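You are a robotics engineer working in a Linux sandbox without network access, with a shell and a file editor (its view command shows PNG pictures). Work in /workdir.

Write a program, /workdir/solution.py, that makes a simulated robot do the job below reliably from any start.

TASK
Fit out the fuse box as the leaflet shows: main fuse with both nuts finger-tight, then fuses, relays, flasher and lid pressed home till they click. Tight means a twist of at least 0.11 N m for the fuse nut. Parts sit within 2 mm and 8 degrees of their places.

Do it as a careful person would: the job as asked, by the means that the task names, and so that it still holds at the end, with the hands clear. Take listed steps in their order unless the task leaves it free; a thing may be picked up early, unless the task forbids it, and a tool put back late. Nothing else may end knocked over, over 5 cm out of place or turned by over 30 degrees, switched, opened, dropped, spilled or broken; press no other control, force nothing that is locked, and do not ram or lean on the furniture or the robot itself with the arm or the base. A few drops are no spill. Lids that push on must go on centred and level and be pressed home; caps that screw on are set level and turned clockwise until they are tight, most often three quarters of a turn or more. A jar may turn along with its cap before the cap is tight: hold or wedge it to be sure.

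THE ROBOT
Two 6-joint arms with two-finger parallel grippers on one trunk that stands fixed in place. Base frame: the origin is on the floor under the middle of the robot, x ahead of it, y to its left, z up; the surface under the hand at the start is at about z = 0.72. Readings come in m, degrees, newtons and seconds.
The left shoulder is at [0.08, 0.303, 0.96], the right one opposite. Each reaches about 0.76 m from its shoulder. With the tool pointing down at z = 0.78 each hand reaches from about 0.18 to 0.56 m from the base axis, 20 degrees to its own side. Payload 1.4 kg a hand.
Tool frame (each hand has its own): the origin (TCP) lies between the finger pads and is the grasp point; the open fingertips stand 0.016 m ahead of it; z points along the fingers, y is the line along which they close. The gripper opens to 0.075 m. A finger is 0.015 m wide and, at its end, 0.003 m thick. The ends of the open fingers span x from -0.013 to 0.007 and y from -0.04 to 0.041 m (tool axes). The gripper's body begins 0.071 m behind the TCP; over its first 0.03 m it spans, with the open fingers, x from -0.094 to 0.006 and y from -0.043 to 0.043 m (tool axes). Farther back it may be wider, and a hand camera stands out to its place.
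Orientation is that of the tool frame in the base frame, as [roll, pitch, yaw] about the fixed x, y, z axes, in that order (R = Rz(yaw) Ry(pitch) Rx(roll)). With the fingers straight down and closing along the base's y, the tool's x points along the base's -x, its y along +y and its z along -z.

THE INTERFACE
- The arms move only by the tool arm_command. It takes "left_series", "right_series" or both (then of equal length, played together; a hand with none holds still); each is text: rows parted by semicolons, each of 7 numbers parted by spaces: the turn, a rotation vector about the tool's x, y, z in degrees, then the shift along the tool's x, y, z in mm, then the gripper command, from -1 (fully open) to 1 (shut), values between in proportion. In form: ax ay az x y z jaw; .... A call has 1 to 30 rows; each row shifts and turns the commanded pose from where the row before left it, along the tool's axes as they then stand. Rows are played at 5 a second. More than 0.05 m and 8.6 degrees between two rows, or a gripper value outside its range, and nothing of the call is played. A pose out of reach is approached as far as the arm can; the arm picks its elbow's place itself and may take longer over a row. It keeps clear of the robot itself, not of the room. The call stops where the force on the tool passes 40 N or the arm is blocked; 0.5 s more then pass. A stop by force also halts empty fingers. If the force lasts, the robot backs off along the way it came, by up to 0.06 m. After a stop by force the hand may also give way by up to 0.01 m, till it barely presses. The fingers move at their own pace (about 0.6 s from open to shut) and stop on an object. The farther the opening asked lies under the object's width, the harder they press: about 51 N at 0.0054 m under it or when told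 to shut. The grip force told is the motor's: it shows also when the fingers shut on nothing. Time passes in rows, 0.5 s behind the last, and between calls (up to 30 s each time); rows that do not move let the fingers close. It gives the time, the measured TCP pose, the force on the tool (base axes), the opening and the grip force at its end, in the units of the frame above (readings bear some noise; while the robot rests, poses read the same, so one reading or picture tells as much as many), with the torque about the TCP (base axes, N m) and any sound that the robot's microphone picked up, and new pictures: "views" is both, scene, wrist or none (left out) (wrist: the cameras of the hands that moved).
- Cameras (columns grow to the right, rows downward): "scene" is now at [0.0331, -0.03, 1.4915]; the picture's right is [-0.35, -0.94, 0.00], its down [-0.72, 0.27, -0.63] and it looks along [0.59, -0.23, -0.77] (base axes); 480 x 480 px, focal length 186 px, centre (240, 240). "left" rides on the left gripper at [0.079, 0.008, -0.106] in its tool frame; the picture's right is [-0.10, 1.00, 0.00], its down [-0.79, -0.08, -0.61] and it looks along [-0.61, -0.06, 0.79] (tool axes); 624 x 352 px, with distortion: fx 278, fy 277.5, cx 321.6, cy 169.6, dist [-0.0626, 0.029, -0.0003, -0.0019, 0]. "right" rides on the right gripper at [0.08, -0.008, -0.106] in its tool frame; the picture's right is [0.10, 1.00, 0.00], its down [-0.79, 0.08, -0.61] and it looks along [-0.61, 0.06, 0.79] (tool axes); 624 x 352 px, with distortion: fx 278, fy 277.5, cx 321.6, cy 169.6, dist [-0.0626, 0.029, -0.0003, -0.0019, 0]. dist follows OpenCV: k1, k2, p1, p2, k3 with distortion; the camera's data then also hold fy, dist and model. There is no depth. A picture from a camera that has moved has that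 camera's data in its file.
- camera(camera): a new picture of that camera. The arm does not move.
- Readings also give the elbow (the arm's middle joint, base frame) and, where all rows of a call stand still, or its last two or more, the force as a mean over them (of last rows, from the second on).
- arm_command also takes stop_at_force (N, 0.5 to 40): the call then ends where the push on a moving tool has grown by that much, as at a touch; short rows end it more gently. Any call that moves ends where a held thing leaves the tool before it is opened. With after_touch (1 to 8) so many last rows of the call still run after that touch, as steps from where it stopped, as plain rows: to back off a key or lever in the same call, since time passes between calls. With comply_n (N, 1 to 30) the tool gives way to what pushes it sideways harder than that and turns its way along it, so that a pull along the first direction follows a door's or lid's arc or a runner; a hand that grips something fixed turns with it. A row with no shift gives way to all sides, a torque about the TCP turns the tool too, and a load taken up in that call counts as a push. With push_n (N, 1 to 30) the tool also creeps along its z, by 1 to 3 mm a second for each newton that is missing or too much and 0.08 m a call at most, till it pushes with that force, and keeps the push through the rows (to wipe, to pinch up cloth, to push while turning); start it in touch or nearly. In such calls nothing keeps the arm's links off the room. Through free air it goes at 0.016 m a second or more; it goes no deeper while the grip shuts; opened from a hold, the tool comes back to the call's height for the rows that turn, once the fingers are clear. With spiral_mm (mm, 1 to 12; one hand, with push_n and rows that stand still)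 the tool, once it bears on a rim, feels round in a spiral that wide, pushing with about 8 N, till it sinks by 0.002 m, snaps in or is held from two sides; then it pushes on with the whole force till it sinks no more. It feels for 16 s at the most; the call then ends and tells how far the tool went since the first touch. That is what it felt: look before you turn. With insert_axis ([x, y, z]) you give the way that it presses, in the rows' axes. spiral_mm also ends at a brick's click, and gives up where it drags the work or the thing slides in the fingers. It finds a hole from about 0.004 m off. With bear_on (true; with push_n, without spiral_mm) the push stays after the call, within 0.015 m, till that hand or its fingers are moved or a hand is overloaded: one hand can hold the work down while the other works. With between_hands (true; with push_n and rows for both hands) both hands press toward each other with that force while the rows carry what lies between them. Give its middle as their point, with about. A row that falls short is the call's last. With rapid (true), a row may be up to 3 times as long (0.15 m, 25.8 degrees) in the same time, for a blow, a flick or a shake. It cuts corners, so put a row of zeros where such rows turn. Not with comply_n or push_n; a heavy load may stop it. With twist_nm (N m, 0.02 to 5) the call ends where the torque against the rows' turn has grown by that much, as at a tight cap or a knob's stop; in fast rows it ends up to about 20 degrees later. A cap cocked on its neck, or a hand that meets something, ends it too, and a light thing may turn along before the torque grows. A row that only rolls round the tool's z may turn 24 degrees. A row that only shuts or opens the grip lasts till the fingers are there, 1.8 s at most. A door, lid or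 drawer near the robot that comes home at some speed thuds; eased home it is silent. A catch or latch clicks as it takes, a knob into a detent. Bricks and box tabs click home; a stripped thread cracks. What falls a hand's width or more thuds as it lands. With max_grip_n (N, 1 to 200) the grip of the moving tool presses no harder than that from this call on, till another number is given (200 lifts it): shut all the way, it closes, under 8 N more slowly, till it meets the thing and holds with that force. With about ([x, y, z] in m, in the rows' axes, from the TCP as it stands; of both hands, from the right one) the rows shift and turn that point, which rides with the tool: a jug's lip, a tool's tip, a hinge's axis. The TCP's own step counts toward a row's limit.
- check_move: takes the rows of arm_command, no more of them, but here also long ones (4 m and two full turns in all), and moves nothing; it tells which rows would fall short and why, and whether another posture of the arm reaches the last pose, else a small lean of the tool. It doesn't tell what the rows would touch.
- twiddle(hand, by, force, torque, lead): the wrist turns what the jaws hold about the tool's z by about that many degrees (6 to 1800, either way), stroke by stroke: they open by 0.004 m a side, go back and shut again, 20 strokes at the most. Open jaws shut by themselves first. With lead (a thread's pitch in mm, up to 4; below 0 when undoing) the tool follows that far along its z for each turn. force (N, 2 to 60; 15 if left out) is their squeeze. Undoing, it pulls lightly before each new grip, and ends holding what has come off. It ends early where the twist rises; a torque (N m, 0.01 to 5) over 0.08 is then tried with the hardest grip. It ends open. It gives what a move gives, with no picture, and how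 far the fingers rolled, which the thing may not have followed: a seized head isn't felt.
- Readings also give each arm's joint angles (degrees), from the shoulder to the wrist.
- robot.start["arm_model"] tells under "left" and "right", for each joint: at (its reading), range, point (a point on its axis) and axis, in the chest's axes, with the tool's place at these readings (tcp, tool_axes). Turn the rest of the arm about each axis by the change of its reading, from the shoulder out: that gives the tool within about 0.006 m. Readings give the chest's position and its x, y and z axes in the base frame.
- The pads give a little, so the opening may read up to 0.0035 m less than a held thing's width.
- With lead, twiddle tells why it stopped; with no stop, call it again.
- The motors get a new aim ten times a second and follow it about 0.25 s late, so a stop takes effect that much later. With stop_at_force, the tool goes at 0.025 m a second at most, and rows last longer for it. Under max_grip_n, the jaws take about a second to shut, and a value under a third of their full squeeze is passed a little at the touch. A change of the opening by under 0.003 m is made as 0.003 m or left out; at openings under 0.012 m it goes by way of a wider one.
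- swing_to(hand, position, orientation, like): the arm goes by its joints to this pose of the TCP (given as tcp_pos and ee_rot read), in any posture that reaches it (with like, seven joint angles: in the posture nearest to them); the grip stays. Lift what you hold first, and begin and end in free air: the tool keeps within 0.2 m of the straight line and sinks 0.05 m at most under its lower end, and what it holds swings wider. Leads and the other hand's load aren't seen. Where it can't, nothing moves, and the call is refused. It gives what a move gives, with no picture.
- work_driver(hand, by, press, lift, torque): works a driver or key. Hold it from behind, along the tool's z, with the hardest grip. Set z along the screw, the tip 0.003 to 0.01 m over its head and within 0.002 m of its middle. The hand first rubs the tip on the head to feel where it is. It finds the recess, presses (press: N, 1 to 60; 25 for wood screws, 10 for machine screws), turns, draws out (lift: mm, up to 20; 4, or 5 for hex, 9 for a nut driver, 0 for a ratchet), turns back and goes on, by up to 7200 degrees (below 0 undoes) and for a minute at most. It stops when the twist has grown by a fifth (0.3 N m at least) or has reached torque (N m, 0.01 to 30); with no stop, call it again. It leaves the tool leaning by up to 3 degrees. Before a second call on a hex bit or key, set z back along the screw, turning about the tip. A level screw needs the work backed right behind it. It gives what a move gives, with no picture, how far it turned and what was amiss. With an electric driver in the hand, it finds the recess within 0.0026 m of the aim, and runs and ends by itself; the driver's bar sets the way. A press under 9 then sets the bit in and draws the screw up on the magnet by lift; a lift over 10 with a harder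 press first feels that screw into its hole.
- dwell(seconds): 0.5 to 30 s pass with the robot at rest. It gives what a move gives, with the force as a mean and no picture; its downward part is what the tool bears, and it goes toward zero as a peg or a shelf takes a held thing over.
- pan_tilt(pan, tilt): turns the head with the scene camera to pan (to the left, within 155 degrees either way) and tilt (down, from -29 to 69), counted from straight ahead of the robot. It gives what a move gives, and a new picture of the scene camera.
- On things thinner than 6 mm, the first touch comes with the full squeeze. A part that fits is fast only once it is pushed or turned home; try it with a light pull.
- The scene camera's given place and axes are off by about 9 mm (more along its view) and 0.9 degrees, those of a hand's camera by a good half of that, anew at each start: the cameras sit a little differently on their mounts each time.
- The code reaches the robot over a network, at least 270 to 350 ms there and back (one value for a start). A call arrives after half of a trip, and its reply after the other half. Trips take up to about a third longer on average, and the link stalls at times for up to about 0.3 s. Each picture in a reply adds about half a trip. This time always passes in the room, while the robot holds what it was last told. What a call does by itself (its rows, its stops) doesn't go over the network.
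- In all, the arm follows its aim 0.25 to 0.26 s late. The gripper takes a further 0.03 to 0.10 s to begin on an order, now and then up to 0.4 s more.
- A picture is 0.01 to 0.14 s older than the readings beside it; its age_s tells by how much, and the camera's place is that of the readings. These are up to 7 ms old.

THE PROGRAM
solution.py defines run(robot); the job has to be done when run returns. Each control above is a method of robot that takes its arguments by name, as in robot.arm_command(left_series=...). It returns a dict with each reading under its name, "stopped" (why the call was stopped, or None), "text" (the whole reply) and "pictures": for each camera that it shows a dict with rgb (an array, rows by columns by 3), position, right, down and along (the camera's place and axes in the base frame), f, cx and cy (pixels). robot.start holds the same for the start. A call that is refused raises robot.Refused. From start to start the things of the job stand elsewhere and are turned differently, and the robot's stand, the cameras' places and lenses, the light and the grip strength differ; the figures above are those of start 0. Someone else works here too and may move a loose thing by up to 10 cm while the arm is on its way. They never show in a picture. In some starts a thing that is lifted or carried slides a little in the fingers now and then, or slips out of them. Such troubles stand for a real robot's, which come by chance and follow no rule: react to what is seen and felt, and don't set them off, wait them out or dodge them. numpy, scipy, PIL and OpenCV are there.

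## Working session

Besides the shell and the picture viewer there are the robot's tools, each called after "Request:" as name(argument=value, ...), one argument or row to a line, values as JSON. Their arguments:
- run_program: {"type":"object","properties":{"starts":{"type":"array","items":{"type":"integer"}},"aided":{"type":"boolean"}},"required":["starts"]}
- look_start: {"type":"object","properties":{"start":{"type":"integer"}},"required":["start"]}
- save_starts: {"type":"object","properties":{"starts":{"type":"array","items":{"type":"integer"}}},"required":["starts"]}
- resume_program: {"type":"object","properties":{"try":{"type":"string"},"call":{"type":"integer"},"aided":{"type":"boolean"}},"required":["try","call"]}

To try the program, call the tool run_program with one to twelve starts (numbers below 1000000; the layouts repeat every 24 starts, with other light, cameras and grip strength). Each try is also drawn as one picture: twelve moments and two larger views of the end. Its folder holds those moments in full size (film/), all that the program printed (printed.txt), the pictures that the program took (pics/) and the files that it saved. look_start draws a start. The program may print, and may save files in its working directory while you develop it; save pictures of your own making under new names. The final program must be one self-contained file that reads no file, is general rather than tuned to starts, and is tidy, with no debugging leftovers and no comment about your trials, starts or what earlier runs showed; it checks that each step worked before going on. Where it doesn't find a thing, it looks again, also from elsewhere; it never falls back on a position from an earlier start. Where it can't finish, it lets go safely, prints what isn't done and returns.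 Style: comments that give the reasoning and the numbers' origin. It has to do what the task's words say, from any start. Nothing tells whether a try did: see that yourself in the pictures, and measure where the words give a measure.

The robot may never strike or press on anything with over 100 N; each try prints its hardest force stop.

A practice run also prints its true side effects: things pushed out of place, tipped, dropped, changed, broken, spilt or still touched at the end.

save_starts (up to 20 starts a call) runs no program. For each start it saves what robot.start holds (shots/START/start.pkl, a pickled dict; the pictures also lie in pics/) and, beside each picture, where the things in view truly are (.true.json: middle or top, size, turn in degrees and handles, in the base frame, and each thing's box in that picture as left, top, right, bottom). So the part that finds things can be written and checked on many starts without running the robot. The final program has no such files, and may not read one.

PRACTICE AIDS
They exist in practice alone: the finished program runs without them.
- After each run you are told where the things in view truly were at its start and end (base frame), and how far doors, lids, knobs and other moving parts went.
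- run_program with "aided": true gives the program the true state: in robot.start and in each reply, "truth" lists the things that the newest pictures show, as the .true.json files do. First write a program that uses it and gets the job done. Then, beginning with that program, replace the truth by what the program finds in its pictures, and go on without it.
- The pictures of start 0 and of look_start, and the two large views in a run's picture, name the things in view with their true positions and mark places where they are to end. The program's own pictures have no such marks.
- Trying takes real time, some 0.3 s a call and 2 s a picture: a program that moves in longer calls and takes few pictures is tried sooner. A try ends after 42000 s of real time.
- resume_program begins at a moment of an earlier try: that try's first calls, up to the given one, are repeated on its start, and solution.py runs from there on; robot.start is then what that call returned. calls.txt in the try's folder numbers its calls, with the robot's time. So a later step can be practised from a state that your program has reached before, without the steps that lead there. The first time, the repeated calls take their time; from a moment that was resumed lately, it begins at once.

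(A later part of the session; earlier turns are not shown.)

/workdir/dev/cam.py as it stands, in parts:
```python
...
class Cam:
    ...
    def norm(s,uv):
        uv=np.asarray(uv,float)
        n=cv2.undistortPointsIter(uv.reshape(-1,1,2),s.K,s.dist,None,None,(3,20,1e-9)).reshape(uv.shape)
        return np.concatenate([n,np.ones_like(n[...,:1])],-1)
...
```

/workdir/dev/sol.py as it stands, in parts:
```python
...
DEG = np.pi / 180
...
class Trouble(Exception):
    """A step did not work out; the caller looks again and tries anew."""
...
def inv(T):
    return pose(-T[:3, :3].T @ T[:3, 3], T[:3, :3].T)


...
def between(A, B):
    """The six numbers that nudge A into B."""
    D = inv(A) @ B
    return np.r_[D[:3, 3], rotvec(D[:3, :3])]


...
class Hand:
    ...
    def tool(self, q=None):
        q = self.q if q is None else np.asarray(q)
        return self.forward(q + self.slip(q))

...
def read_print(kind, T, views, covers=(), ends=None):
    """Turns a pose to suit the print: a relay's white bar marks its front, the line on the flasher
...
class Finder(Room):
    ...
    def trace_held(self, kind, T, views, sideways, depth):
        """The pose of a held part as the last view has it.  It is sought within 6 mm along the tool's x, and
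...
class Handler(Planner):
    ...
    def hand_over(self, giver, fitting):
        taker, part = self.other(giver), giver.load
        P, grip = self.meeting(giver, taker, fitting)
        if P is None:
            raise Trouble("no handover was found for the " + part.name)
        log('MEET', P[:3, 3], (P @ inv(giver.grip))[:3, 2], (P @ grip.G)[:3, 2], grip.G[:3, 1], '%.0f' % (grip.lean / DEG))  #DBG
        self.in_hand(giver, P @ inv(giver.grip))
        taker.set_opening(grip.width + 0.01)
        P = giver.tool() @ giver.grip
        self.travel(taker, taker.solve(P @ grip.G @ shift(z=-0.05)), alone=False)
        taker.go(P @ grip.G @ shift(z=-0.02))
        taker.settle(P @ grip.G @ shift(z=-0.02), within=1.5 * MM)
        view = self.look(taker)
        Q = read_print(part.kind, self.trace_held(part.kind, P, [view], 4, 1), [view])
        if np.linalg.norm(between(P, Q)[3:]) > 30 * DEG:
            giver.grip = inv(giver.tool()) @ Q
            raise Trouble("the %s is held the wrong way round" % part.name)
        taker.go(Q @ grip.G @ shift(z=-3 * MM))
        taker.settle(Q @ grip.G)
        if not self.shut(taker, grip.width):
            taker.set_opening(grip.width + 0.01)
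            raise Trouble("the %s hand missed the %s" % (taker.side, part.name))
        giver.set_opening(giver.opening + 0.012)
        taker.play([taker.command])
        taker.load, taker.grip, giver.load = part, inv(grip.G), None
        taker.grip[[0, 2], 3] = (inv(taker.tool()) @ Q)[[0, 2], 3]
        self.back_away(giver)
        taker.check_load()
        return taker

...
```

```bash
cd /workdir && cat src/s3k_kinds.py && cat src/s5_room.py
```

```text
# ---------------------------------------------------------------- the parts
# A part's frame has its origin in the middle of its body; when it is fitted, its axes are the box's,
# and its head points up.  Sizes were measured with the hand cameras.

X, Y, Z = np.eye(3)
# The flat of a finger near its tip, in the tool frame.
PAD = np.array([(x, 0, 16 - s) for s in np.arange(0, 26, 0.5) for x in np.arange(6, -7.1 - 1.1 * s, -0.5)]) * MM


class Grip:
    """A way to hold a part: closing along `across` from the side `up`, with the tool leaning by `lean`.

    The fingers reach `depth` under the part's face.  They are centred on it, or else they leave
    `out` of its head free for the other hand.  `G` is the tool's pose in the part's frame.
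    """

    def __init__(self, kind, up, across, lean, depth, out=None):
        if kind.name == "main" and abs(across[1]) > 0.5:
            depth = min(depth, 9 * MM)                                      # clear of the holes in its tabs
        self.touch = depth > np.ptp(kind.body.corners @ up) - 0.5 * MM      # the fingertips go down to the bench
        self.up, self.lean, self.depth, self.out = up, lean, depth, out
        corners = kind.shape.corners if abs(across[2]) > 0.5 else kind.body.corners
        low, high = (corners @ across).min(), (corners @ across).max()
        self.width = high - low
        R = rot((0, -lean, 0))
        pad = PAD @ R.T
        sunk = depth - pad[:, 2].max()
        touching = pad[pad[:, 2] + sunk > 0, 0]
        along = -max(touching.mean(), touching.max() - 12.5 * MM) if out is None else kind.half[2] - out - touching.max()
        face = pose(up * (kind.body.corners @ up).max() + across * (low + high) / 2, np.array([np.cross(up, across), across, -up]).T)
        self.G = face @ pose((along, 0, sunk), R)
        self.cost = abs(lean) / (30 * DEG) + 3 * (1 - depth / kind.deepest(up)) + 0.7 * abs(across[2])


class Kind:
    """A sort of part.

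    ups    directions that can point up when it lies, one of each set that looks alike
    depth  how far below its head the fingers hold it when they fit it (mm)
    entry  how far above its seat it first meets the box (mm)
    turns  how many turns about its z fit its seat
    """

    def __init__(self, name, solids, ups, depth, entry, turns=2):
        self.name, self.shape, self.ups = name, Shape(solids, name == "flasher"), np.array(ups, float)
        self.body, self.colour = solids[0], solids[0].colour
        self.opaque = Shape(solids[:1], False) if name == "lid" else self.shape
        self.half = self.body.corners.max(0)
        self.thinnest = 2 * self.half.min() - 3.5 * MM        # the least opening of fingers that hold it: the pads give
        self.depth, self.entry = depth * MM, entry * MM
        self.hover = 42 * MM if name == "lid" else self.entry + 12 * MM        # the lid has to clear the relays
        self.foot = self.shape.low * Z
        self.turns = np.array([turn(z=2 * np.pi * k / turns) for k in range(turns)])
        self.flat = name in ("nut", "main", "lid")        # fitted as it lies; the others lie on their side

    def resting(self, up, x, y, yaw, level):
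        """Poses on a level surface; `yaw` is the heading of the head, or else of the part's x."""
        ahead = X if abs(up[2]) > 0.5 else unit(Z - up[2] * up)
        R = Rotation.from_rotvec(np.multiply.outer(yaw, UP)).as_matrix() @ np.array([ahead, np.cross(up, ahead), up])
        corners = self.body.corners if self.name == "blade" else self.shape.corners
        return poses(np.stack(np.broadcast_arrays(x, y, level - (corners @ up).min()), -1), R)

    def up(self, T):
        """The direction of the part that points up at the pose T."""
        if self.name == "flasher" and abs(T[2, 2]) < 0.7:
            return unit(T[2, :3] * (1, 1, 0))
        normals = self.body.planes[:, :3]
        return normals[(normals @ T[2, :3]).argmax()].round(6)

    def acrosses(self, up):
        """The directions along which the fingers can close, coming from `up`."""
        if abs(up[2]) < 0.5:
            lines = [np.cross(Z, up), Z]
        elif self.name == "nut":
            lines = [rot((0, 0, k * 60 * DEG)) @ Y for k in range(3)]
        else:
            lines = [Y, X]
        if self.name == "main" and up[2] < 0.5:        # its tabs are in the way
            lines = lines[1:]
        return [sign * line for line in lines for sign in (1, -1)]

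    def deepest(self, up):
        """How deep the fingers go for a part that lies on the bench."""
        height = np.ptp(self.shape.corners @ up)
        return self.depth if up[2] > 0.5 else height if height < 8 * MM else min(height - 2 * MM, 21 * MM)

    def top_grips(self):
        """Grips for fitting it."""
        return [Grip(self, Z, across, lean * DEG, self.depth) for across in self.acrosses(Z) for lean in (0, 10, 20, 30, 40, 48, -15, -30)]

    def offering_grips(self, up):
        """Grips that leave its head free for the other hand."""
        out = min(self.depth + 2.5 * MM, 1.22 * self.half[2])
        if up[2] < -0.5:
            return [Grip(self, up, Y, -30 * DEG, 2 * self.half[2] - out)]        # the hands cannot face each other squarely
        return [Grip(self, up, np.cross(Z, up), lean * DEG, self.deepest(up), out) for lean in (0, -15, -30, 12)]

    def prying_grips(self):
        """Grips by its ends, right down to what it is plugged into."""
        return [Grip(self, Z, across, 0.0, 2 * self.half[2]) for across in (X, -X)]

    def any_grips(self, up):
        """Grips for moving it."""
        return [Grip(self, up, across, lean * DEG, self.deepest(up) * share)
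                for across in self.acrosses(up) for lean in (0, 15, 30, 40, 50, -20, -37, -40) for share in (1.0, 0.7)]


def centred(size, colour, at=(0, 0, 0)):
    return brick(np.array(at) - np.array(size) / 2, np.array(at) + np.array(size) / 2, colour)


def blade(colour):
    pins = [centred((5.2, 0.7, 6.5), "neutral", (x, 0, -9.4)) for x in (-4.65, 4.65)]
    return Kind("blade", [centred((19.1, 5.1, 12.3), colour)] + pins, [Y, X, Z], 7, 6.5)


def cartridge(colour):
    return Kind("cartridge", [centred((12, 14, 22), colour)], [X, Y, Z], 6, 12.5)


def relay(colour):
    pins = [centred((0.8, 6.3, 11), "warm", (8.4, 0, -18))]
    pins += [centred((6.3, 0.8, 11), "warm", (x, y, -18)) for x, y in ((0, 8.4), (0, -8.4), (-8.0, 0))]
    return Kind("relay", [centred((28, 28, 25), colour)] + pins, [-Y, -Z, Z], 11, 11, turns=1)


KINDS = {**{colour + " blade": blade(colour) for colour in ("red", "blue", "yellow", "green", "warm")},
         **{colour + " cartridge": cartridge(colour) for colour in ("pink", "green")},
         **{colour + " relay": relay(colour) for colour in ("neutral", "blue")},
         "flasher": Kind("flasher", [prism(14, -10, 13, "neutral"), prism(14, -13, -10, "black")]
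                         + [centred((6.3, 0.8, 11), "warm", (0, y, -18.5)) for y in (-5, 5)], [Y, -Z, Z], 11, 11),
         "nut": Kind("nut", [prism(7.5, -5, 5, "neutral", 6)], [Z, Y], 10, 14.2, turns=24),
         "main": Kind("main", [centred((18, 26, 12), "neutral")] + [centred((16, 21, 1.5), "warm", (0, y, -5.25)) for y in (-23.5, 23.5)],
                      [Z, -Z, X], 12, 16),
         "lid": Kind("lid", [centred((14.5, 50, 14), "dark"), brick((-71, -98.5, -52), (71, 98.5, -7), None)], [Z], 11.5, 5.5)}


class Part:
    """One part of the job.  `seat` is its pose in the box frame when it is fitted."""

    def __init__(self, name, kind, x, y, z, black=None):
        self.name, self.kind, self.seat = name, KINDS[kind], shift(x * MM, y * MM, z * MM)
        self.black = black      # what tells it from a grey or black part of like shape
        self.T = self.source = None        # where it was last seen, and where it was last lifted from
        self.turned = 0.0       # how far a nut has been screwed on
        self.shunned = []       # places where it could not be laid down
        self.ends = None        # how much lettering its head and its foot have shown from near
        self.upset = False      # whether it may lie on any of its faces
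        self.fitted = self.done = self.doubted = False


def parts_list():
    """The parts in the order of the leaflet."""
    blades = [("10 A", "red"), ("15 A", "blue"), ("20 A", "yellow"), ("10 A", "red"),
              ("30 A", "green"), ("15 A", "blue"), ("5 A", "warm"), ("20 A", "yellow")]
    return [Part("main fuse", "main", 0.5, -43, 9.3), Part("left nut", "nut", 0.5, -18, 9.8), Part("right nut", "nut", 0.5, -68, 9.8),
            Part("30 A cartridge", "pink cartridge", 0.6, 74, -1.5), Part("40 A cartridge", "green cartridge", 0.6, 36, -1.5),
            Part("horn relay", "neutral relay", 43.5, 70.1, 12.5, True), Part("fan relay", "blue relay", 43.5, 23.1, 12.5),
            Part("pump relay", "neutral relay", 43.5, -23.9, 12.5, False), Part("flasher", "flasher", 43.5, -70, 13, False),
            *[Part("%s fuse of slot %d" % (rating, k + 1), colour + " blade", -43.4, 70 - 20 * k, 6.15)
              for k, (rating, colour) in enumerate(blades)],
            Part("lid", "lid", 0, 0, 46.5)]


# ---------------------------------------------------------------- moving about the bench

PLATE = brick((-100, -520, 820), (150, 520, 905), None)      # the part of the robot that carries the arms
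# The controller keeps the hands away from it.  By check_move, these bounds have over 20 mm to spare for fingers that reach under it.
GUARDS = [brick((-100, -520, 795), (x, 520, z), None) for x, z in ((178, 852), (138, 930))]
UNDER_PLATE = 0.19        # fingers that are nearer than this have no room to rise


def bounds(body, T):
    """A body at the pose T as an obstacle: the pose of its middle and its half size."""
    low, high = body.corners.min(0), body.corners.max(0)
    return T @ pose((low + high) / 2), (high - low) / 2


def clearances(T, points, radii, solids):
    """For each of the poses T, the least room between the points that ride on it and the solids."""
    room = np.full(len(T), 0.05, np.float32)
    world = points @ T[:, :3, :3].transpose(0, 2, 1).astype(np.float32) + T[:, None, :3, 3].astype(np.float32)
    low, high = world.min((0, 1), initial=9) - 0.1, world.max((0, 1), initial=-9) + 0.1
    for S, half in solids:
        extent = np.abs(S[:3, :3]) @ half
        if (S[:3, 3] + extent < low).any() or (S[:3, 3] - extent > high).any():
            continue
        outside = np.abs((world - S[:3, 3].astype(np.float32)) @ S[:3, :3].astype(np.float32)) - half.astype(np.float32)
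        inside = np.minimum(np.maximum(np.maximum(outside[..., 0], outside[..., 1]), outside[..., 2]), 0)
        np.maximum(outside, 0, out=outside)
        room = np.minimum(room, (np.sqrt(np.einsum("npd,npd->np", outside, outside)) + inside - radii).min(1))
    return room


def lowest(T, points, radii):
    """The least height of the points at the poses T.  5 mm of each radius are only for things that could slip between them."""
    return (T[..., 2, :3] @ points.T + T[..., 2, 3:] - (radii - 5 * MM).clip(0)).min(-1)


class Room:
    """What is known of the bench, and the moves that keep clear of it."""

    def __init__(self, robot):
        self.robot = robot
        self.hands = [Hand(robot, "left"), Hand(robot, "right")]
        self.bench = 0.72           # as the task gives it, until the pictures tell it better
        self.box = self.block = self.leaflet = None
        self.parts = parts_list()

    def nearest_first(self, point):
        return sorted(self.hands, key=lambda hand: np.linalg.norm(hand.shoulder - point))

    def other(self, hand):
        return self.hands[hand is self.hands[0]]

    def bodies(self, without=()):
        """The known things, each as a convex body and its pose."""
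        if self.leaflet is None:        # until the bench is known, keep high and in front
            bodies = [(brick((235, -400, -30), (500, 600, 300), None), self.box), (brick((-600, -900, -30), (600, 900, 35), None), self.box)]
        else:                           # another leaflet stands left of ours
            bodies = [(body, self.box) for body in [CASE, LEDGE, FLANGES, NEIGHBOUR] + BOLTS + POSTS]
            bodies += [(BLOCK, self.block), (LEAFLET, self.leaflet), (LEAFLET, self.leaflet @ shift(0.0, 0.74))]
        bodies += [(body, self.box) for body in WALLS]
        held = [hand.load for hand in self.hands]
        bodies += [(body, part.T) for part in self.parts if part.T is not None and part not in [*without, *held] for body in part.kind.shape.solids]
        under = max([0.0] + [UNDER_PLATE - 0.01 - part.T[0, 3] for part in without if part.T is not None])
        return bodies + [(body, shift(-min(under, 22 * MM))) for body in GUARDS]

    def solids(self, without=()):
        return [bounds(body, T) for body, T in self.bodies(without)]

    def room(self, hand, T, opening=None, without=(), floor=True):
        """Clearance of the gripper, and of what it holds, at each of the poses T."""
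        points, radii = gripper_points(round(hand.opening if opening is None else opening, 3))
        if hand.load is not None and hand.load not in without:
            skin = apply(hand.grip, hand.load.kind.shape.edges[0, ::3]).astype(np.float32)
            points, radii = np.vstack([points, skin]), np.r_[radii, np.zeros(len(skin), np.float32)]
        T = np.reshape(T, (-1, 4, 4))
        room = clearances(T, points, radii, self.solids(without))
        return np.minimum(room, lowest(T, points, radii) - self.bench) if floor else room

    def first_clear(self, hand, T, cost, needed, elbow=BENT, **options):
        """The postures for the poses T that are in reach and clear of things, cheapest first."""
        q = hand.postures(T, elbow)
        fine = np.flatnonzero(~np.isnan(q[:, 0]))
        fine = fine[np.argsort(cost(q)[fine])]
        for first in range(0, len(fine), 16):
            some = fine[first:first + 16]
            yield from q[some[self.room(hand, T[some], **options) > needed]]

    def raised(self, hand, T, up, needed):
        """A posture that has the tool `up` above the pose T, as a list; an empty one if there is none.
        A stretched arm can rise only by drawing in, one under the plate only by reaching out."""
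        above = poses(T[:3, 3] + up * (UP + np.outer((0, -0.4, -1, 1), unit((T[:3, 3] - hand.shoulder) * (1, 1, 0)))), T[:3, :3])
        q = hand.postures(above, STRETCHED, DEG)
        fine = ~np.isnan(q[:, 0])
        return [q[fine][np.minimum(self.room(hand, above[fine]), max(needed, 0)).argmax()]] if up > 0 and fine.any() else []

    def route(self, hand, goal):
        """A joint path to the posture `goal` that keeps 20 mm from everything where it can.  It rises
        over what is in the way; failing that, it swerves toward the middle, away from the walls."""
        ends, best = hand.tool([hand.q, goal]), (-np.inf, None)
        needed = min(20 * MM, self.room(hand, ends).min()) - 2 * MM
        for swerve in np.array([0, -12, -25]) * DEG * np.sign(hand.shoulder[1]):
            for rise in (0.0, 0.03, 0.06, 0.1, 0.15):
                first, last = (self.raised(hand, T, ends[:, 2, 3].min() + rise - T[2, 3], needed) for T in ends)
                path = np.array([q for a, b in itertools.pairwise([hand.q, *first, *last, goal]) for q in hand.arc(b, a)])
                path[:, 0] += swerve * hand.signs[0] * np.sin(np.linspace(0, np.pi, len(path) + 1)[1:])
                halves = (np.vstack([hand.q, path[:-1]]) + path) / 2
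                best = max(best, (self.room(hand, hand.tool([*path, *halves])).min(), list(path)), key=lambda option: option[0])
                if best[0] > needed:
                    break
            if best[0] >= min(needed, 4 * MM):
                return best[1]
        raise Trouble("no clear way for the %s arm" % hand.side)

    def travel(self, hand, goal, alone=True):
        if alone:
            self.park(self.other(hand))
        path = [hand.q.copy()] + self.route(hand, goal)
        try:
            hand.follow(path[1:])
        except Trouble:        # something is in the way: back off from it
            reached = int(np.linalg.norm(path - hand.q, axis=1).argmin())
            hand.follow(path[reached::-1][:4], learn=False)
            raise
        hand.rebase()

    def park(self, hand):
        """Out to the side, where the hand is in the way of neither the other one nor the head."""
        side = np.sign(hand.shoulder[1])
        goal = hand.solve(pose((0.25, side * 0.36, self.bench + 0.23), attitudes(-side * 15 * DEG)))
        if np.abs(goal - hand.q).max() > 4 * DEG:
            hand.follow(hand.arc(goal) if self.box is None else self.route(hand, goal))

    def view_poses(self, hand, target, distance, lean, roll, side=0.0, off=20 * DEG):
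        """Tool poses that show `target` from `distance`, `off` away from the fingers' direction."""
        R = attitudes(heading(target - hand.shoulder), lean, roll, side)
        sight = R @ [-np.sin(off), 0, np.cos(off)]
        return poses(target - sight * distance[:, None] - R @ hand.eye[:3, 3], R), sight

    def view_posture(self, hand, target, near, needed=25 * MM, way=-UP):
        """A posture that shows `target` from about the distance `near`, looking along `way`; or None."""
        distance, lean, roll, side = combinations(near * np.array([1, 1.15, 1.3, 1.5, 1.8]), np.arange(-30, 56, 5) * DEG,
                                                  np.arange(-90, 91, 30) * DEG, np.array([-15, 0, 15]) * DEG)
        T, sight = self.view_poses(hand, target, distance, lean, roll, side)
        way = unit(way - (max(0, 0.21 - target[0]) / 0.06, 0, 0))        # so that the plate does not hide it
        cost = np.log(distance / np.clip(sight @ way, 0.05, 1) ** 2) + 0.05 * np.abs(roll) + 0.2 * np.abs(side)
        return next(self.first_clear(hand, T, lambda q: cost + 0.1 * np.abs(q[:, 5] - hand.q[5]), needed), None)

    def look(self, hand):
        hand.play([hand.command], views="wrist")       # the arm creeps on for a moment after a move
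        return hand.view(hand.reply["pictures"][hand.side])

    def picture(self, hand, posture):
        """A view from a posture.  If the arm stops short, the view is as good for being known."""
        with contextlib.suppress(Trouble):
            self.travel(hand, posture)
        if np.abs(posture - hand.q).max() > 3 * DEG: log('PICTURE short', hand.stop, (posture - hand.q) / DEG)  #DBG
        return self.look(hand)

    def pictures(self, targets, near):
        """Views of points, each given with the way to look along it.  One hand does its share first."""
        views = []
        for hand in sorted(self.hands, key=lambda hand: abs(hand.tool()[1, 3])):
            own = [(point, way) for point, way in targets if self.nearest_first(point)[0] is hand]
            while own:
                point, way = own.pop(int(np.argmin([np.linalg.norm(point - hand.tool()[:3, 3]) for point, _ in own])))
                posture = self.view_posture(hand, point, near, way=way)
                if posture is not None:
                    views.append(self.picture(hand, posture))
        return views

    # -- finding the box, and calibrating the arms on it

    def scene(self, pan=0.0, tilt=55.0):
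        view = View(self.robot.pan_tilt(pan=pan, tilt=tilt)["pictures"]["scene"])
        keep_view(view)  #DBG
        return view

    def sight(self, hand, view):
        """Measures the box's marks in a picture, for the calibration."""
        seen = sight_box(view, self.box, loose=True) if len(hand.sightings) > 3 else None
        if seen is None:
            seen = sight_box(view, search_marks(view, self.box), loose=True)
        if seen is not None:
            view.rgb = view.free = None
            hand.sightings.append(view)
        return seen

    def find_box(self):
        for pan in (0.0, -20.0, 20.0):
            for box in box_candidates(self.scene(pan), self.bench):
                self.box = box
                hand = self.nearest_first(box[:3, 3])[0]
                posture = self.view_posture(hand, box[:3, 3], 0.28, 48 * MM)
                seen = None if posture is None else self.sight(hand, self.picture(hand, posture))
                if seen is not None:
                    self.box = calibrate([hand], box, self.bench)
                    return
                self.park(hand)
        raise Trouble("the fuse box was not found")

    def study_box(self, hand, bends, count):
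        """Looks at the box from postures that differ as much as they can with the elbow within `bends`."""
        if not hand.sightings:
            self.sight(hand, self.picture(hand, self.view_posture(hand, self.box[:3, 3], 0.28, 48 * MM)))
            self.box = calibrate([hand], self.box, self.bench)
        ranges = np.array([(-45, 45), (5, 80), bends, (-30, 82), (35, 145), (-110, 110)]) * DEG
        ranges[0] += hand.zeros[0] + hand.signs[0] * heading(self.box[:3, 3] - hand.shoulder)
        q = np.random.default_rng(0).uniform(*ranges.T, (20000, 6)).clip(*(hand.limits + np.array([6, -6]) * DEG).T)
        cameras = hand.tool(q) @ hand.eye
        rays = self.box[:3, 3] - cameras[:, :3, 3]
        (x, y, z), far = np.einsum("ni,nij->jn", rays, cameras[:, :3, :3]), np.linalg.norm(rays, axis=1)
        off = np.hypot(x / 0.55, (y + 0.1 * z) / 0.27) / z.clip(1e-3)        # from the part of the picture above the fingers
        cost = np.max([off, np.abs(far - 0.25) / 0.1, (1 + rays[:, 2] / far) / 0.38], 0)
        q = q[np.argsort(cost)[:min(25 * count, (cost < 1.6).sum())]]
        q, chosen = q[self.room(hand, hand.tool(q)) > 45 * MM], [view.q for view in hand.sightings]
        for _ in range(min(count, len(q))):
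            chosen.append(q[np.linalg.norm((q[:, None] - chosen) * (2, 1, 1, 1, 1, 0.5), axis=2).min(1).argmax()])
        chosen = chosen[len(hand.sightings):]
        while chosen:
            posture = chosen.pop(int(np.argmin([np.linalg.norm(q - hand.q) for q in chosen])))
            if self.sight(hand, self.picture(hand, posture)) is not None and len(hand.sightings) in (2, 4, 7):
                calibrate([hand], self.box, self.bench)
        self.box = calibrate(self.hands, self.box, self.bench)
```

```bash
cd /workdir && tools/ed <<'E'
sub('s8','''        Q = read_print(part.kind, self.trace_held(part.kind, P, [view], 4, 1), [view])
        if np.linalg.norm(between(P, Q)[3:]) > 30 * DEG:
            giver.grip = inv(giver.tool()) @ Q
            raise Trouble("the %s is held the wrong way round" % part.name)
''','''        Q = self.trace_held(part.kind, P, [view], 4, 1)
        printed = read_print(part.kind, Q, [view])
        if np.linalg.norm(between(Q, printed)[3:]) < 30 * DEG:
            Q = printed
        elif part.kind.name == "flasher" or not part.reread:        # if it is found as before, it was only glare
            giver.grip, part.reread = inv(giver.tool()) @ printed, True
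            raise Trouble("the %s may be held the wrong way round" % part.name)
''')
sub('src/s3k_kinds.py','self.fitted = self.done = self.doubted = False','self.fitted = self.done = self.doubted = self.reread = False')
E
grep -n "class Trouble" -A3 src/*.py; cat tools/off.py; cat tools/mc.py; cat tools/dmap.py
```

```text
src/s1_geom.py:19:class Trouble(Exception):
src/s1_geom.py-20-    """A step did not work out; the caller looks again and tries anew."""
src/s1_geom.py-21-
src/s1_geom.py-22-
import sys,glob,pickle,re,time;sys.path[:0]=['/workdir/dev','/workdir/tools']
from sol import *
import sol
from mont import mont
def RUN(r): return sorted(glob.glob('/workdir/runs/'+r+('' if 'start' in r else '_*')))[-1]
def state(run,name,k=0): return sol.restore(None,sorted(glob.glob(RUN(run)+'/cp/*%s*.pkl'%name))[k])
def views(r,run,ns):
    V=[]
    for n in ns:
        v=load_view(RUN(run),n)
        if v.side=='scene': continue
        v.hand=r.hands[v.side=='right'];V.append(v)
    return V
def survey_of(run):
    """state after calibration and the first survey's views"""
    if run.startswith('017'):
        import smos
        V,box,H=smos.survey_views(RUN(run))
        class Rb: start=pickle.load(open(RUN(run)+'/start.pkl','rb'))
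        r=Fitter(Rb); r.hands=[H['left'],H['right']]; r.box=box; r.block=box@BLOCK_PLACE
        for v in V: v.free=v.free.copy()
        return r,V
    L=open(RUN(run)+'/log.txt').read().splitlines(); k=[i for i,l in enumerate(L) if 'checkpoint calibrated' in l][0]
    a=int(L[k].split()[1]); b=int([l for l in L[k:] if ' cand ' in l][0].split()[1])
    r=state(run,'calibrated'); r.parts=parts_list(); return r,views(r,run,range(a+1,b+1))[:27]
ALL=['017_start%d'%s for s in (9,16,20,23)]+['031_start%d'%s for s in (4,13,15,22)]+['044_start%d'%s for s in (24,25,26,27,29,31,34,35,36,38,42,43)]
def found(run):
    r,V=survey_of(run); r.leaflet,T=pickle.load(open('/workdir/dev/found%s.pkl'%run.split('start')[-1],'rb'))
    for p,t in zip(r.parts,T): p.T=t
    return r,V
"""mc.py make : samples of shifted parts without an easy grip -> dev/hard.pkl ;  mc.py run i n [ids] : dry-run them"""
import sys; sys.path.insert(0,'/workdir/tools')
from dry import *
def base():
    B={}
    for s,r in states(): B[s%24]=r
    B[15].parts[3].T=B[15].parts[3].T.copy(); B[15].parts[3].T[:3,3]=apply(B[15].box,np.array([-220,-287,-22.1])*MM)
    B[18]=state('044_start42','found')
    for r in B.values():
        for p,n in zip(r.parts,parts_list()): p.seat=n.seat
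    return B
def setup(B,lay,k,late,T):
    r=dry(B[lay])
    for p in r.parts[:k] if late else ():
        p.T=r.box@p.seat; p.fitted=p.done=True
    if T is not None: r.parts[k].T=T
    return r,r.parts[k]
def outcome(r,p,late,seed=0,noise=True):
    rng=np.random.default_rng(seed); k=r.parts.index(p)
    def drag(s,q,h,path,m):
        T=q.T; s.story.append('drag%.0f'%(np.linalg.norm(m)/MM)); Fitter.drag(s,q,h,path,m)
        if noise:
            n=min(1,(0.015+rng.exponential(0.15))/np.linalg.norm(m)); m=m*n+np.cross(UP,unit(m))*(rng.normal()*3*MM if n==1 else rng.choice([-1,1])*12*MM)
            N=pose(T[:3,3]+m,rot(UP*rng.normal()*15*DEG)@T[:3,:3]); skin=q.kind.shape.edges[0].astype(np.float32)
            if clearances(N[None],skin,0*skin[:,0],s.solids([q]))[0]>0: q.T=N
    Dry.drag=drag
    if not late:
        if 0<k<17: r.persist(r.gather,p,2)
        for o in r.parts[:k]: o.T=r.box@o.seat; o.fitted=o.done=True
    def get(p): r.bring(p); p.done=True
    r.persist(get,p,3)
    return p.done,' | '.join(' '.join(st) for _,_,st in r.all)
if __name__=='__main__':
  B=base()
  if sys.argv[1]=='make':
    rng=np.random.default_rng(int(sys.argv[2])); hard=[]; n=0; t=time.time()
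    while n<900:
        lay=rng.choice(list(B)); k=rng.integers(18); late=rng.random()<0.5
        r,p=setup(B,lay,k,late,None)
        if p.T is None or r.plugged(p): continue
        a=rng.uniform(0,7); up=p.kind.up(p.T); d=rng.uniform(.04,.1); ax=p.T[:3,:3]@(X if abs(up[2])>.5 else Z)
        T=p.kind.resting(up,p.T[0,3]+d*np.cos(a),p.T[1,3]+d*np.sin(a),heading(ax)+rng.uniform(-.4,.4),r.bench)
        skin=p.kind.shape.edges[0].astype(np.float32)
        if clearances(T[None],skin,0*skin[:,0],r.solids([p]))[0]<8*MM or r.from_edge(apply(T,skin)).min()<0.015: continue
        n+=1; r,p=setup(B,lay,k,True,T); f=r.fetches(p)
        if not f or f[0][0]>AWKWARD: hard.append((lay,k,late,T))
    pickle.dump(hard,open('/workdir/dev/hard%s.pkl'%sys.argv[2],'wb')); print(n,len(hard),time.time()-t)
  else:
    H=sum([pickle.load(open(f,'rb')) for f in sorted(glob.glob('/workdir/dev/hard?.pkl'))],[])
    ids=[int(x) for x in sys.argv[4:]] or range(len(H))
    for i in list(ids)[int(sys.argv[2])::int(sys.argv[3])]:
        lay,k,late,T=H[i]; r,p=setup(B,*H[i]); t=time.time(); ok,story=outcome(r,p,late,i)
        print(i,'OK  ' if ok else 'FAIL','L%d k%d'%(lay,k),'late' if late else 'early',(T[:2,3]/MM).astype(int),'r%.0f'%(min(np.linalg.norm((T[:3,3]-h.shoulder)[:2]) for h in r.hands)/MM),'%.0fs'%(time.time()-t),story.replace('no grip can lift the '+p.name,'nogrip')[:170],flush=True)
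import sys; sys.path.insert(0,'/workdir/tools')
from mc import *
def dmap(r,p,n=16):
    g=grid(np.arange(-n,5)*.0125,np.arange(-n,n+1)*.0125); T=poses(p.T[:3,3]+g.reshape(-1,3),p.T[:3,:3]); skin=p.kind.shape.edges[0,::2].astype(np.float32)
    room=clearances(T,skin,0*skin[:,0],r.solids([p])); c=np.full(len(T),-1.); c[room>0]=r.prospects(p,T[room>0]); c=c.reshape(g.shape[:2])
    for i in range(len(c))[::-1]: print(''.join('@' if (i,j)==(n,n) else '#' if x<0 else '0123456789abcdefghijklmnopqrstuvwxyz'[int(min(x,35))] for j,x in list(enumerate(c[i]))[::-1]))
if __name__=='__main__':
    r=dry(state('050_start59','gathered')); p=r.parts[14]; print(p.T[:3,:].round(2), apply(inv(r.box),p.T[:3,3])); dmap(r,p)
    r=dry(state('050_start59','trouble',-1)); p=r.parts[14]; dmap(r,p)
```

```bash
cd /workdir && grep -n "pump" runs/055_start60/log.txt | cut -c1-220 | head -40; echo; grep -n "slot 8\|slot 3" runs/055_start71/log.txt | cut -c1-220 | head -70
```

```text
96:[249 81 555] FOUND pump relay 0.80 [0.73 0.05 0.73] [-0. -1.  0.]
141:[304 95 702] DRAG pump relay left [-10.35 -38.64   0.  ] [ 20.06  86.1   34.56  -1.22  92.24 -30.56] [62. 62.] [734.44  50.43 733.62]
142:[309 96 721] locate pump relay 0.51 shown 0.53 True [-0.74  1.7  -0.84] [-0.25  0.21 -0.85]
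154:[341 102 798] FOUND pump relay 0.76 [0.74 0.01 0.73] [-0. -1.  0.]
164:[381 104 884] TROUBLE no grip can lift the pump relay 
172:[402 109 948] FOUND pump relay 0.81 [0.74 0.01 0.73] [-0. -1.  0.]
173:[402 109 948] TROUBLE no grip can lift the pump relay 
1364:[2346 770 4901] TROUBLE no grip can lift the pump relay 
1370:[2367 775 4968] FOUND pump relay 0.76 [0.74 0.02 0.73] [-0. -1.  0.]
1371:[2367 775 4968] TROUBLE no grip can lift the pump relay 
1377:[2388 780 5030] FOUND pump relay 0.80 [0.74 0.01 0.73] [-0. -1.  0.]
1378:[2388 780 5030] TROUBLE no grip can lift the pump relay 
1384:[2409 785 5094] FOUND pump relay 0.81 [0.74 0.01 0.73] [-0. -1.  0.]
1385:[2409 785 5094] TROUBLE no grip can lift the pump relay 
1391:[2430 790 5157] FOUND pump relay 0.81 [0.74 0.01 0.73] [-0. -1.  0.]
1392:[2430 790 5157] TROUBLE no grip can lift the pump relay 
2172:[4030 1231 8428] TROUBLE no grip can lift the pump relay 
2178:[4050 1236 8488] FOUND pump relay 0.76 [0.74 0.01 0.73] [-0. -1.  0.]
2179:[4050 1236 8488] TROUBLE no grip can lift the pump relay 
2185:[4071 1241 8553] FOUND pump relay 0.81 [0.74 0.01 0.73] [-0. -1.  0.]
2186:[4071 1241 8553] TROUBLE no grip can lift the pump relay 
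2192:[4092 1246 8619] FOUND pump relay 0.80 [0.74 0.01 0.73] [-0. -1.  0.]
2193:[4092 1246 8619] TROUBLE no grip can lift the pump relay 
2199:[4113 1251 8684] FOUND pump relay 0.81 [0.74 0.01 0.73] [-0. -1.  0.]
2200:[4113 1251 8684] TROUBLE no grip can lift the pump relay 

208:[400 131 953] FOUND 20 A fuse of slot 3 0.83 [ 0.68 -0.31  0.72] [ 0.  1. -0.]
213:[400 131 953] FOUND 20 A fuse of slot 8 0.78 [ 0.54 -0.16  0.73] [ 0.34  0.93 -0.09]
1921:[3123 951 7083] PICK 20 A fuse of slot 3 right [ 0.  1. -0.] [1. 0. 0.] 40 0 0.0051 0.0351
1922:[3128 952 7098] locate 20 A fuse of slot 3 0.71 shown 1.00 True [-2.65 -0.58 -0.62] [-0.03  0.12  0.01]
1924:[3130 953 7102] locate 20 A fuse of slot 3 0.47 shown 0.51 True [-1.83 -0.46 -0.61] [-0.04 -0.1   0.45]
1927:[3137 953 7114] LAY 20 A fuse of slot 3 [0.32 0.   0.72] [ 0.  1. -0.]
1929:[3145 953 7134] PICK 20 A fuse of slot 3 left [ 0.  1. -0.] [-1.  0.  0.] 0 0 0.0051 0.0351
1930:[3150 954 7148] locate 20 A fuse of slot 3 0.90 shown 1.00 True [ 4.88  1.96 -0.26] [-0.    0.06  0.64]
1932:[3154 955 7154] locate 20 A fuse of slot 3 0.90 shown 1.00 True [ 0.71  0.58 -0.06] [-0.09  0.   -0.61]
1942:[3187 960 7227] checkpoint above 20 A fuse of slot 3
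1967:[3214 974 7272] RESULT 20 A fuse of slot 3
1968:[3214 974 7272] checkpoint done 20 A fuse of slot 3
2706:[4380 1358 9499] TROUBLE no grip can lift the 20 A fuse of slot 8 
2712:[4396 1362 9559] FOUND 20 A fuse of slot 8 0.64 [ 0.46 -0.2   0.73] [0.9  0.28 0.34]
2713:[4396 1362 9559] DRAG 20 A fuse of slot 8 right [-17.5  -30.31   0.  ] [12.93 53.12 79.04 46.4  90.65 41.42] [0. 0.] [ 464.26 -195.26  734.39]
2714:[4400 1363 9582] locate 20 A fuse of slot 8 0.63 shown 0.99 True [-0.78  1.12 -0.08] [-0.05  0.21  5.31]
2724:[4422 1368 9622] FOUND 20 A fuse of slot 8 0.70 [ 0.46 -0.2   0.73] [1.   0.03 0.04]
2726:[4422 1368 9622] TROUBLE no grip can lift the 20 A fuse of slot 8 
2732:[4438 1372 9677] FOUND 20 A fuse of slot 8 0.79 [ 0.46 -0.2   0.73] [ 0.99  0.16 -0.04]
2733:[4438 1372 9677] DRAG 20 A fuse of slot 8 right [ -0. -80.   0.] [ 4.69 69.75 59.09 67.4  59.19  3.66] [35.53 35.53] [ 462.41 -199.71  729.81]
2734:[4442 1373 9714] locate 20 A fuse of slot 8 0.69 shown 1.00 True [-1.09 -0.72 -0.07] [ 0.52 -0.22 -2.63]
2745:[4459 1378 9749] FOUND 20 A fuse of slot 8 0.74 [ 0.46 -0.2   0.73] [ 1.    0.01 -0.03]
2747:[4459 1378 9749] DRAG 20 A fuse of slot 8 right [ -0. -60.   0.] [ 3.92 71.59 54.93 70.16 59.43  2.81] [35.53 35.53] [ 461.97 -199.36  729.  ]
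2748:[4463 1379 9785] locate 20 A fuse of slot 8 0.78 shown 1.00 True [ 0.14 -1.63 -0.05] [ 0.65  0.29 12.22]
2758:[4484 1384 9824] FOUND 20 A fuse of slot 8 0.60 [ 0.46 -0.2   0.73] [ 0.99  0.1  -0.09]
2760:[4484 1384 9824] TROUBLE no grip can lift the 20 A fuse of slot 8 
2766:[4500 1388 9879] FOUND 20 A fuse of slot 8 0.79 [ 0.46 -0.2   0.73] [1.   0.05 0.01]
2767:[4500 1388 9879] DRAG 20 A fuse of slot 8 right [ -0. -60.   0.] [ 3.91 71.72 54.62 70.34 59.44  2.8 ] [35.53 35.53] [ 462.45 -199.75  729.19]
2768:[4504 1389 9916] locate 20 A fuse of slot 8 0.72 shown 1.00 True [-0.74 -0.4  -0.04] [ 0.65  0.09 11.06]
2776:[4524 1394 9954] FOUND 20 A fuse of slot 8 0.71 [ 0.46 -0.2   0.73] [ 1.   -0.03 -0.05]
2778:[4524 1394 9954] TROUBLE no grip can lift the 20 A fuse of slot 8 
2784:[4540 1398 10009] FOUND 20 A fuse of slot 8 0.74 [ 0.46 -0.2   0.73] [ 1.  0. -0.]
2785:[4540 1398 10009] DRAG 20 A fuse of slot 8 right [ -0. -60.   0.] [ 3.91 71.65 54.71 70.32 59.44  2.8 ] [35.53 35.53] [ 462.31 -199.46  729.55]
2786:[4544 1399 10046] locate 20 A fuse of slot 8 0.75 shown 1.00 True [-0.46 -1.12 -0.06] [0.55 0.34 6.47]
2796:[4561 1404 10079] FOUND 20 A fuse of slot 8 0.60 [ 0.46 -0.2   0.73] [ 1.  0. -0.]
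2798:[4561 1404 10079] DRAG 20 A fuse of slot 8 right [ -0. -60.   0.] [  8.66  41.17 104.84  16.02  73.8    8.07] [23.27 23.27] [ 461.3  -199.25  729.57]
2799:[4565 1405 10116] locate 20 A fuse of slot 8 0.69 shown 1.00 True [ 0.63 -0.5   0.05] [ 0.06 -0.15  4.18]
2808:[4586 1410 10157] FOUND 20 A fuse of slot 8 0.66 [ 0.46 -0.2   0.73] [ 0.99 -0.03 -0.13]
2810:[4586 1410 10157] DRAG 20 A fuse of slot 8 right [ -0. -75.   0.] [ 4.42 68.13 61.35 64.88 59.41  3.41] [34.55 34.55] [ 461.89 -199.67  730.24]
2811:[4590 1411 10194] locate 20 A fuse of slot 8 0.82 shown 1.00 True [-0.57 -1.5  -0.08] [ 0.32 -0.03 -4.41]
2821:[4611 1416 10234] FOUND 20 A fuse of slot 8 0.74 [ 0.46 -0.2   0.73] [ 1.    0.04 -0.04]
2823:[4611 1416 10234] DRAG 20 A fuse of slot 8 right [ -0. -60.   0.] [ 3.89 71.66 54.83 70.2  59.44  2.78] [35.53 35.53] [ 462.11 -199.55  728.74]
2824:[4615 1417 10272] locate 20 A fuse of slot 8 0.80 shown 1.00 True [ 0.03 -0.97 -0.04] [ 0.56  0.03 11.72]
2833:[4643 1424 10329] FOUND 20 A fuse of slot 8 0.68 [ 0.46 -0.2   0.73] [ 0.99  0.09 -0.05]
2835:[4643 1424 10329] DRAG 20 A fuse of slot 8 right [-15.   -25.98   0.  ] [ 5.42 63.85 65.9  65.61 74.06 78.91] [23.27 24.35] [ 461.9  -199.69  731.66]
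2836:[4647 1425 10364] locate 20 A fuse of slot 8 0.00 shown 0.00 False [0. 0. 0.] [0. 0. 0.]
2857:[4915 1512 10915] FOUND 20 A fuse of slot 8
```

```bash
cd /workdir && sed -n '213,300p' runs/055_start71/log.txt | grep -v " cand \| box " | cut -c1-200 | head -60; sed -n '2700,2713p' runs/055_start71/log.txt | cut -c1-200; cat tools/vv; ls runs/055_start71/cp | head -30
```

```text
[400 131 953] FOUND 20 A fuse of slot 8 0.78 [ 0.54 -0.16  0.73] [ 0.34  0.93 -0.09]
[400 131 953] FOUND lid 0.87 [0.52 0.25 0.77] [ 0. -0.  1.]
[400 131 953] checkpoint found
[400 131 953] DRAG 40 A cartridge right [-67.61 -18.12   0.  ] [ 11.4   72.52  60.84  -1.26 106.42  89.45] [47.86 24.45] [ 714.82 -182.59  725.9 ]
[404 132 980] locate 40 A cartridge 0.97 shown 1.00 True [-1.74  3.17 -0.58] [ 0.24 -0.1   3.06]
[404 132 980] print green 0.116 0.060
[411 132 990] settled 6 [-1.01  0.44 -1.95] elbow 64
[415 132 997] settled 4 [-0.12  0.48  0.24] elbow 61
[416 132 1002] dragged [ 4.   0.4 -0.4]
[426 136 1020] faces cartridge [0.95 2.55 0.85 2.43 0.74 2.05]
[426 136 1020] print green 0.060 0.070
[433 138 1040] faces cartridge [0.95 2.51 0.85 2.1  0.64 1.61]
[433 138 1040] faces cartridge [0.3  1.12 0.22 1.22 0.1  1.27]
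[433 138 1040] print green 0.093 -0.006
[433 138 1040] FOUND 40 A cartridge 0.95 [ 0.64 -0.2   0.73] [ 1.  0. -0.]
[433 138 1040] MOVED [-70.45 -18.56   0.07]
[433 138 1040] checkpoint gathered
[433 138 1040] PICK main fuse right [0. 0. 1.] [-1.  0.  0.] 0 0 0.0120 0.0340
[438 139 1055] locate main fuse 0.84 shown 1.00 True [ 0.18 -0.43 -0.02] [ 0.04 -0.23  0.14]
[441 139 1060] settled 2 [-0.46  0.45  1.07] elbow 72
[442 140 1061] locate main fuse 0.84 shown 1.00 True [-0.32 -0.14 -0.03] [-0.01 -0.17 -0.04]
[446 140 1068] settled 3 [-0.31 -0.06 -0.48] elbow 73
[448 140 1072] shut right 0.0171 0.0180
[454 142 1084] held right 2.88 [-1.29 -0.36 -0.28]
[454 142 1084] checkpoint above main fuse
[458 144 1090] settled 1 [ 0.21 -0.06 -0.17] elbow 68
[460 145 1093] at [-0.95 -0.03 14.01] [-0.16  0.4  -0.03] [ 0.59  0.17 -0.61] 
[461 145 1096] pressed 3.0 [0.38 0.24 0.85]
[463 146 1099] at [-0.4   0.33  4.64] [-0.12  0.28  0.07] [ 0.26 -0.16  0.13] 
[464 146 1101] pressed 3.0 [1.46 0.02 4.65]
[466 147 1104] at [-0.44  0.59 -1.72] [-0.17  0.16  0.18] [-0.45 -0.58  2.18] 
[468 148 1108] RESULT main fuse
[468 148 1108] checkpoint done main fuse
[468 148 1108] PICK left nut left [ 0. -0.  1.] [ 0.87 -0.5   0.  ] 30 0 0.0100 0.0290
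[473 149 1124] locate left nut 0.47 shown 0.26 False [1.47 0.1  0.25] [0.   0.   8.95]
[474 149 1126] settled 0 [-0.36 -0.9  -0.07] elbow 63
[475 150 1127] locate left nut 0.01 shown 0.06 False [-0.2  -0.38 -0.03] [0.   0.01 9.87]
[479 150 1134] settled 3 [-0.21  0.25 -0.52] elbow 61
[481 150 1138] shut left 0.012 0.0130
[482 150 1141] LAY left nut [0.32 0.   0.72] [ 0. -0.  1.]
[487 150 1154] settled 2 [ 0.43 -1.04 -0.4 ] elbow 113
[490 150 1161] PICK left nut right [0. 0. 1.] [0. 1. 0.] 0 0 0.0100 0.0290
[495 151 1175] locate left nut 0.78 shown 1.00 True [-1.67 -2.22 -0.16] [-0.14  0.04  2.59]
[497 151 1178] settled 1 [1.19 0.94 0.24] elbow 90
[498 152 1180] locate left nut 0.83 shown 1.00 True [ 0.34 -0.7   0.01] [-0.07  0.05 -1.42]
[506 152 1192] settled 7 [ 0.45  0.32 -0.3 ] elbow 89
[508 152 1197] shut right 0.0122 0.0130
[514 154 1208] held right 1.43 [-1.4   0.33 -0.46]
[514 154 1208] checkpoint above left nut
[521 159 1219] settled 4 [-0.15  0.33 -0.27] elbow 64
[523 160 1223] at [-0.53 -0.46 12.99] [0.01 0.45 0.31] [0.42 0.57 1.07] 
[524 160 1226] pressed 3.0 [0.74 0.28 5.91]
[526 161 1228] at [-0.39 -0.4  12.96] [-0.    0.4   0.28] [-0.43 -0.21  3.95] 
[527 161 1231] pressed 3.0 [1.47 0.2  7.5 ]
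[529 162 1233] at [1.19 0.11 6.6 ] [ 0.07 -0.14  0.28] [-2.66 -0.21 -0.61] 
[532 163 1240] stroke 0 180 [ 34.    52.94  73.19  52.36  90.32 -95.64] [23.92 56.34 66.73 55.44 90.47 74.28]
[535 163 1251] settled 1 [-0.18  0.13  0.94] elbow 72
[538 166 1256] settled 2 [0.78 0.19 0.58] elbow 73
[540 166 1262]   turn 5 0.0122 0.18 [2.  1.  1.8] 0.02 
[541 166 1266]   turn 65 0.0122 0.35 [0.9 1.  1. ] 0.06 
[4375 1356 9490] at [0.04 0.07 4.81] [0.06 0.17 0.02] [-0.56  0.58  2.42] 
[4376 1356 9493] pressed 12.0 [-0.86 -0.82 13.93]
[4378 1357 9495] box [ 7  8  9 10 11 12 13 14] [ 0.27  0.28 -0.17 -0.07 -0.02 -0.06]
[4378 1357 9495] at [ 0.36  0.08 -0.21] [ 0.11 -0.2   0.03] [0.   0.77 6.15] heard: snap
[4380 1358 9499] RESULT 5 A fuse of slot 7
[4380 1358 9499] checkpoint done 5 A fuse of slot 7
[4380 1358 9499] TROUBLE no grip can lift the 20 A fuse of slot 8 
[4380 1358 9499] checkpoint trouble
[4393 1361 9553] faces blade [0.66 2.79 0.66 3.07]
[4393 1361 9553] cand yellow blade 0.66 [ -41.02 -132.37  -17.97] True
[4396 1362 9559] faces blade [0.64 2.69 0.47 1.91]
[4396 1362 9559] cand yellow blade 0.64 [ -39.87 -129.95  -13.78] True
[4396 1362 9559] FOUND 20 A fuse of slot 8 0.64 [ 0.46 -0.2   0.73] [0.9  0.28 0.34]
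[4396 1362 9559] DRAG 20 A fuse of slot 8 right [-17.5  -30.31   0.  ] [12.93 53.12 79.04 46.4  90.65 41.42] [0. 0.] [ 464.26 -195.26  734.39]
#!/usr/bin/env python3
# vv RUN cols n1 n2 ... -> pics/a.png (whole views)
import sys,glob,pickle,cv2,numpy as np;sys.path.insert(0,'/workdir/tools');from mont import mont
ims=[]
for a in sys.argv[3:]:
    r,n=a.split(':') if ':' in a else (sys.argv[1],a)
    run=sorted(glob.glob('/workdir/runs/'+r+('' if 'start' in r else '_*')))[-1]
    d=pickle.load(open('%s/v/%04d.pkl'%(run,int(n)),'rb'));im=np.ascontiguousarray(cv2.imdecode(d['rgb'],-1)[:,:,::-1]);im=cv2.resize(im,(624,352));cv2.putText(im,n+d['side'][0],(4,16),0,.5,(0,255,255));ims.append(im)
mont(ims,int(sys.argv[2]))
0000230.0_calibrated.pkl
0000952.7_found.pkl
0001040.4_gathered.pkl
0001083.5_above_main_fuse.pkl
0001107.8_done_main_fuse.pkl
0001208.3_above_left_nut.pkl
0002173.0_done_left_nut.pkl
0002269.1_above_right_nut.pkl
0004391.4_trouble.pkl
0005520.7_done_right_nut.pkl
0005647.1_above_30_A_cartridge.pkl
0005691.7_done_30_A_cartridge.pkl
0005843.7_above_40_A_cartridge.pkl
0005892.2_done_40_A_cartridge.pkl
0005973.2_above_horn_relay.pkl
0006028.2_done_horn_relay.pkl
0006193.0_above_fan_relay.pkl
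0006236.8_done_fan_relay.pkl
0006394.1_above_pump_relay.pkl
0006439.1_done_pump_relay.pkl
0006494.9_trouble.pkl
0006641.2_above_flasher.pkl
0006687.2_done_flasher.pkl
0006713.3_trouble.pkl
0006896.3_above_10_A_fuse_of_slot_1.pkl
0006946.7_done_10_A_fuse_of_slot_1.pkl
0007034.4_above_15_A_fuse_of_slot_2.pkl
0007083.0_done_15_A_fuse_of_slot_2.pkl
0007227.2_above_20_A_fuse_of_slot_3.pkl
0007271.8_done_20_A_fuse_of_slot_3.pkl
```

```bash
cd /workdir && tools/vv 055_start71 2 1362 1363 1372 1373 1379 1405
```

```text
(no output)
```

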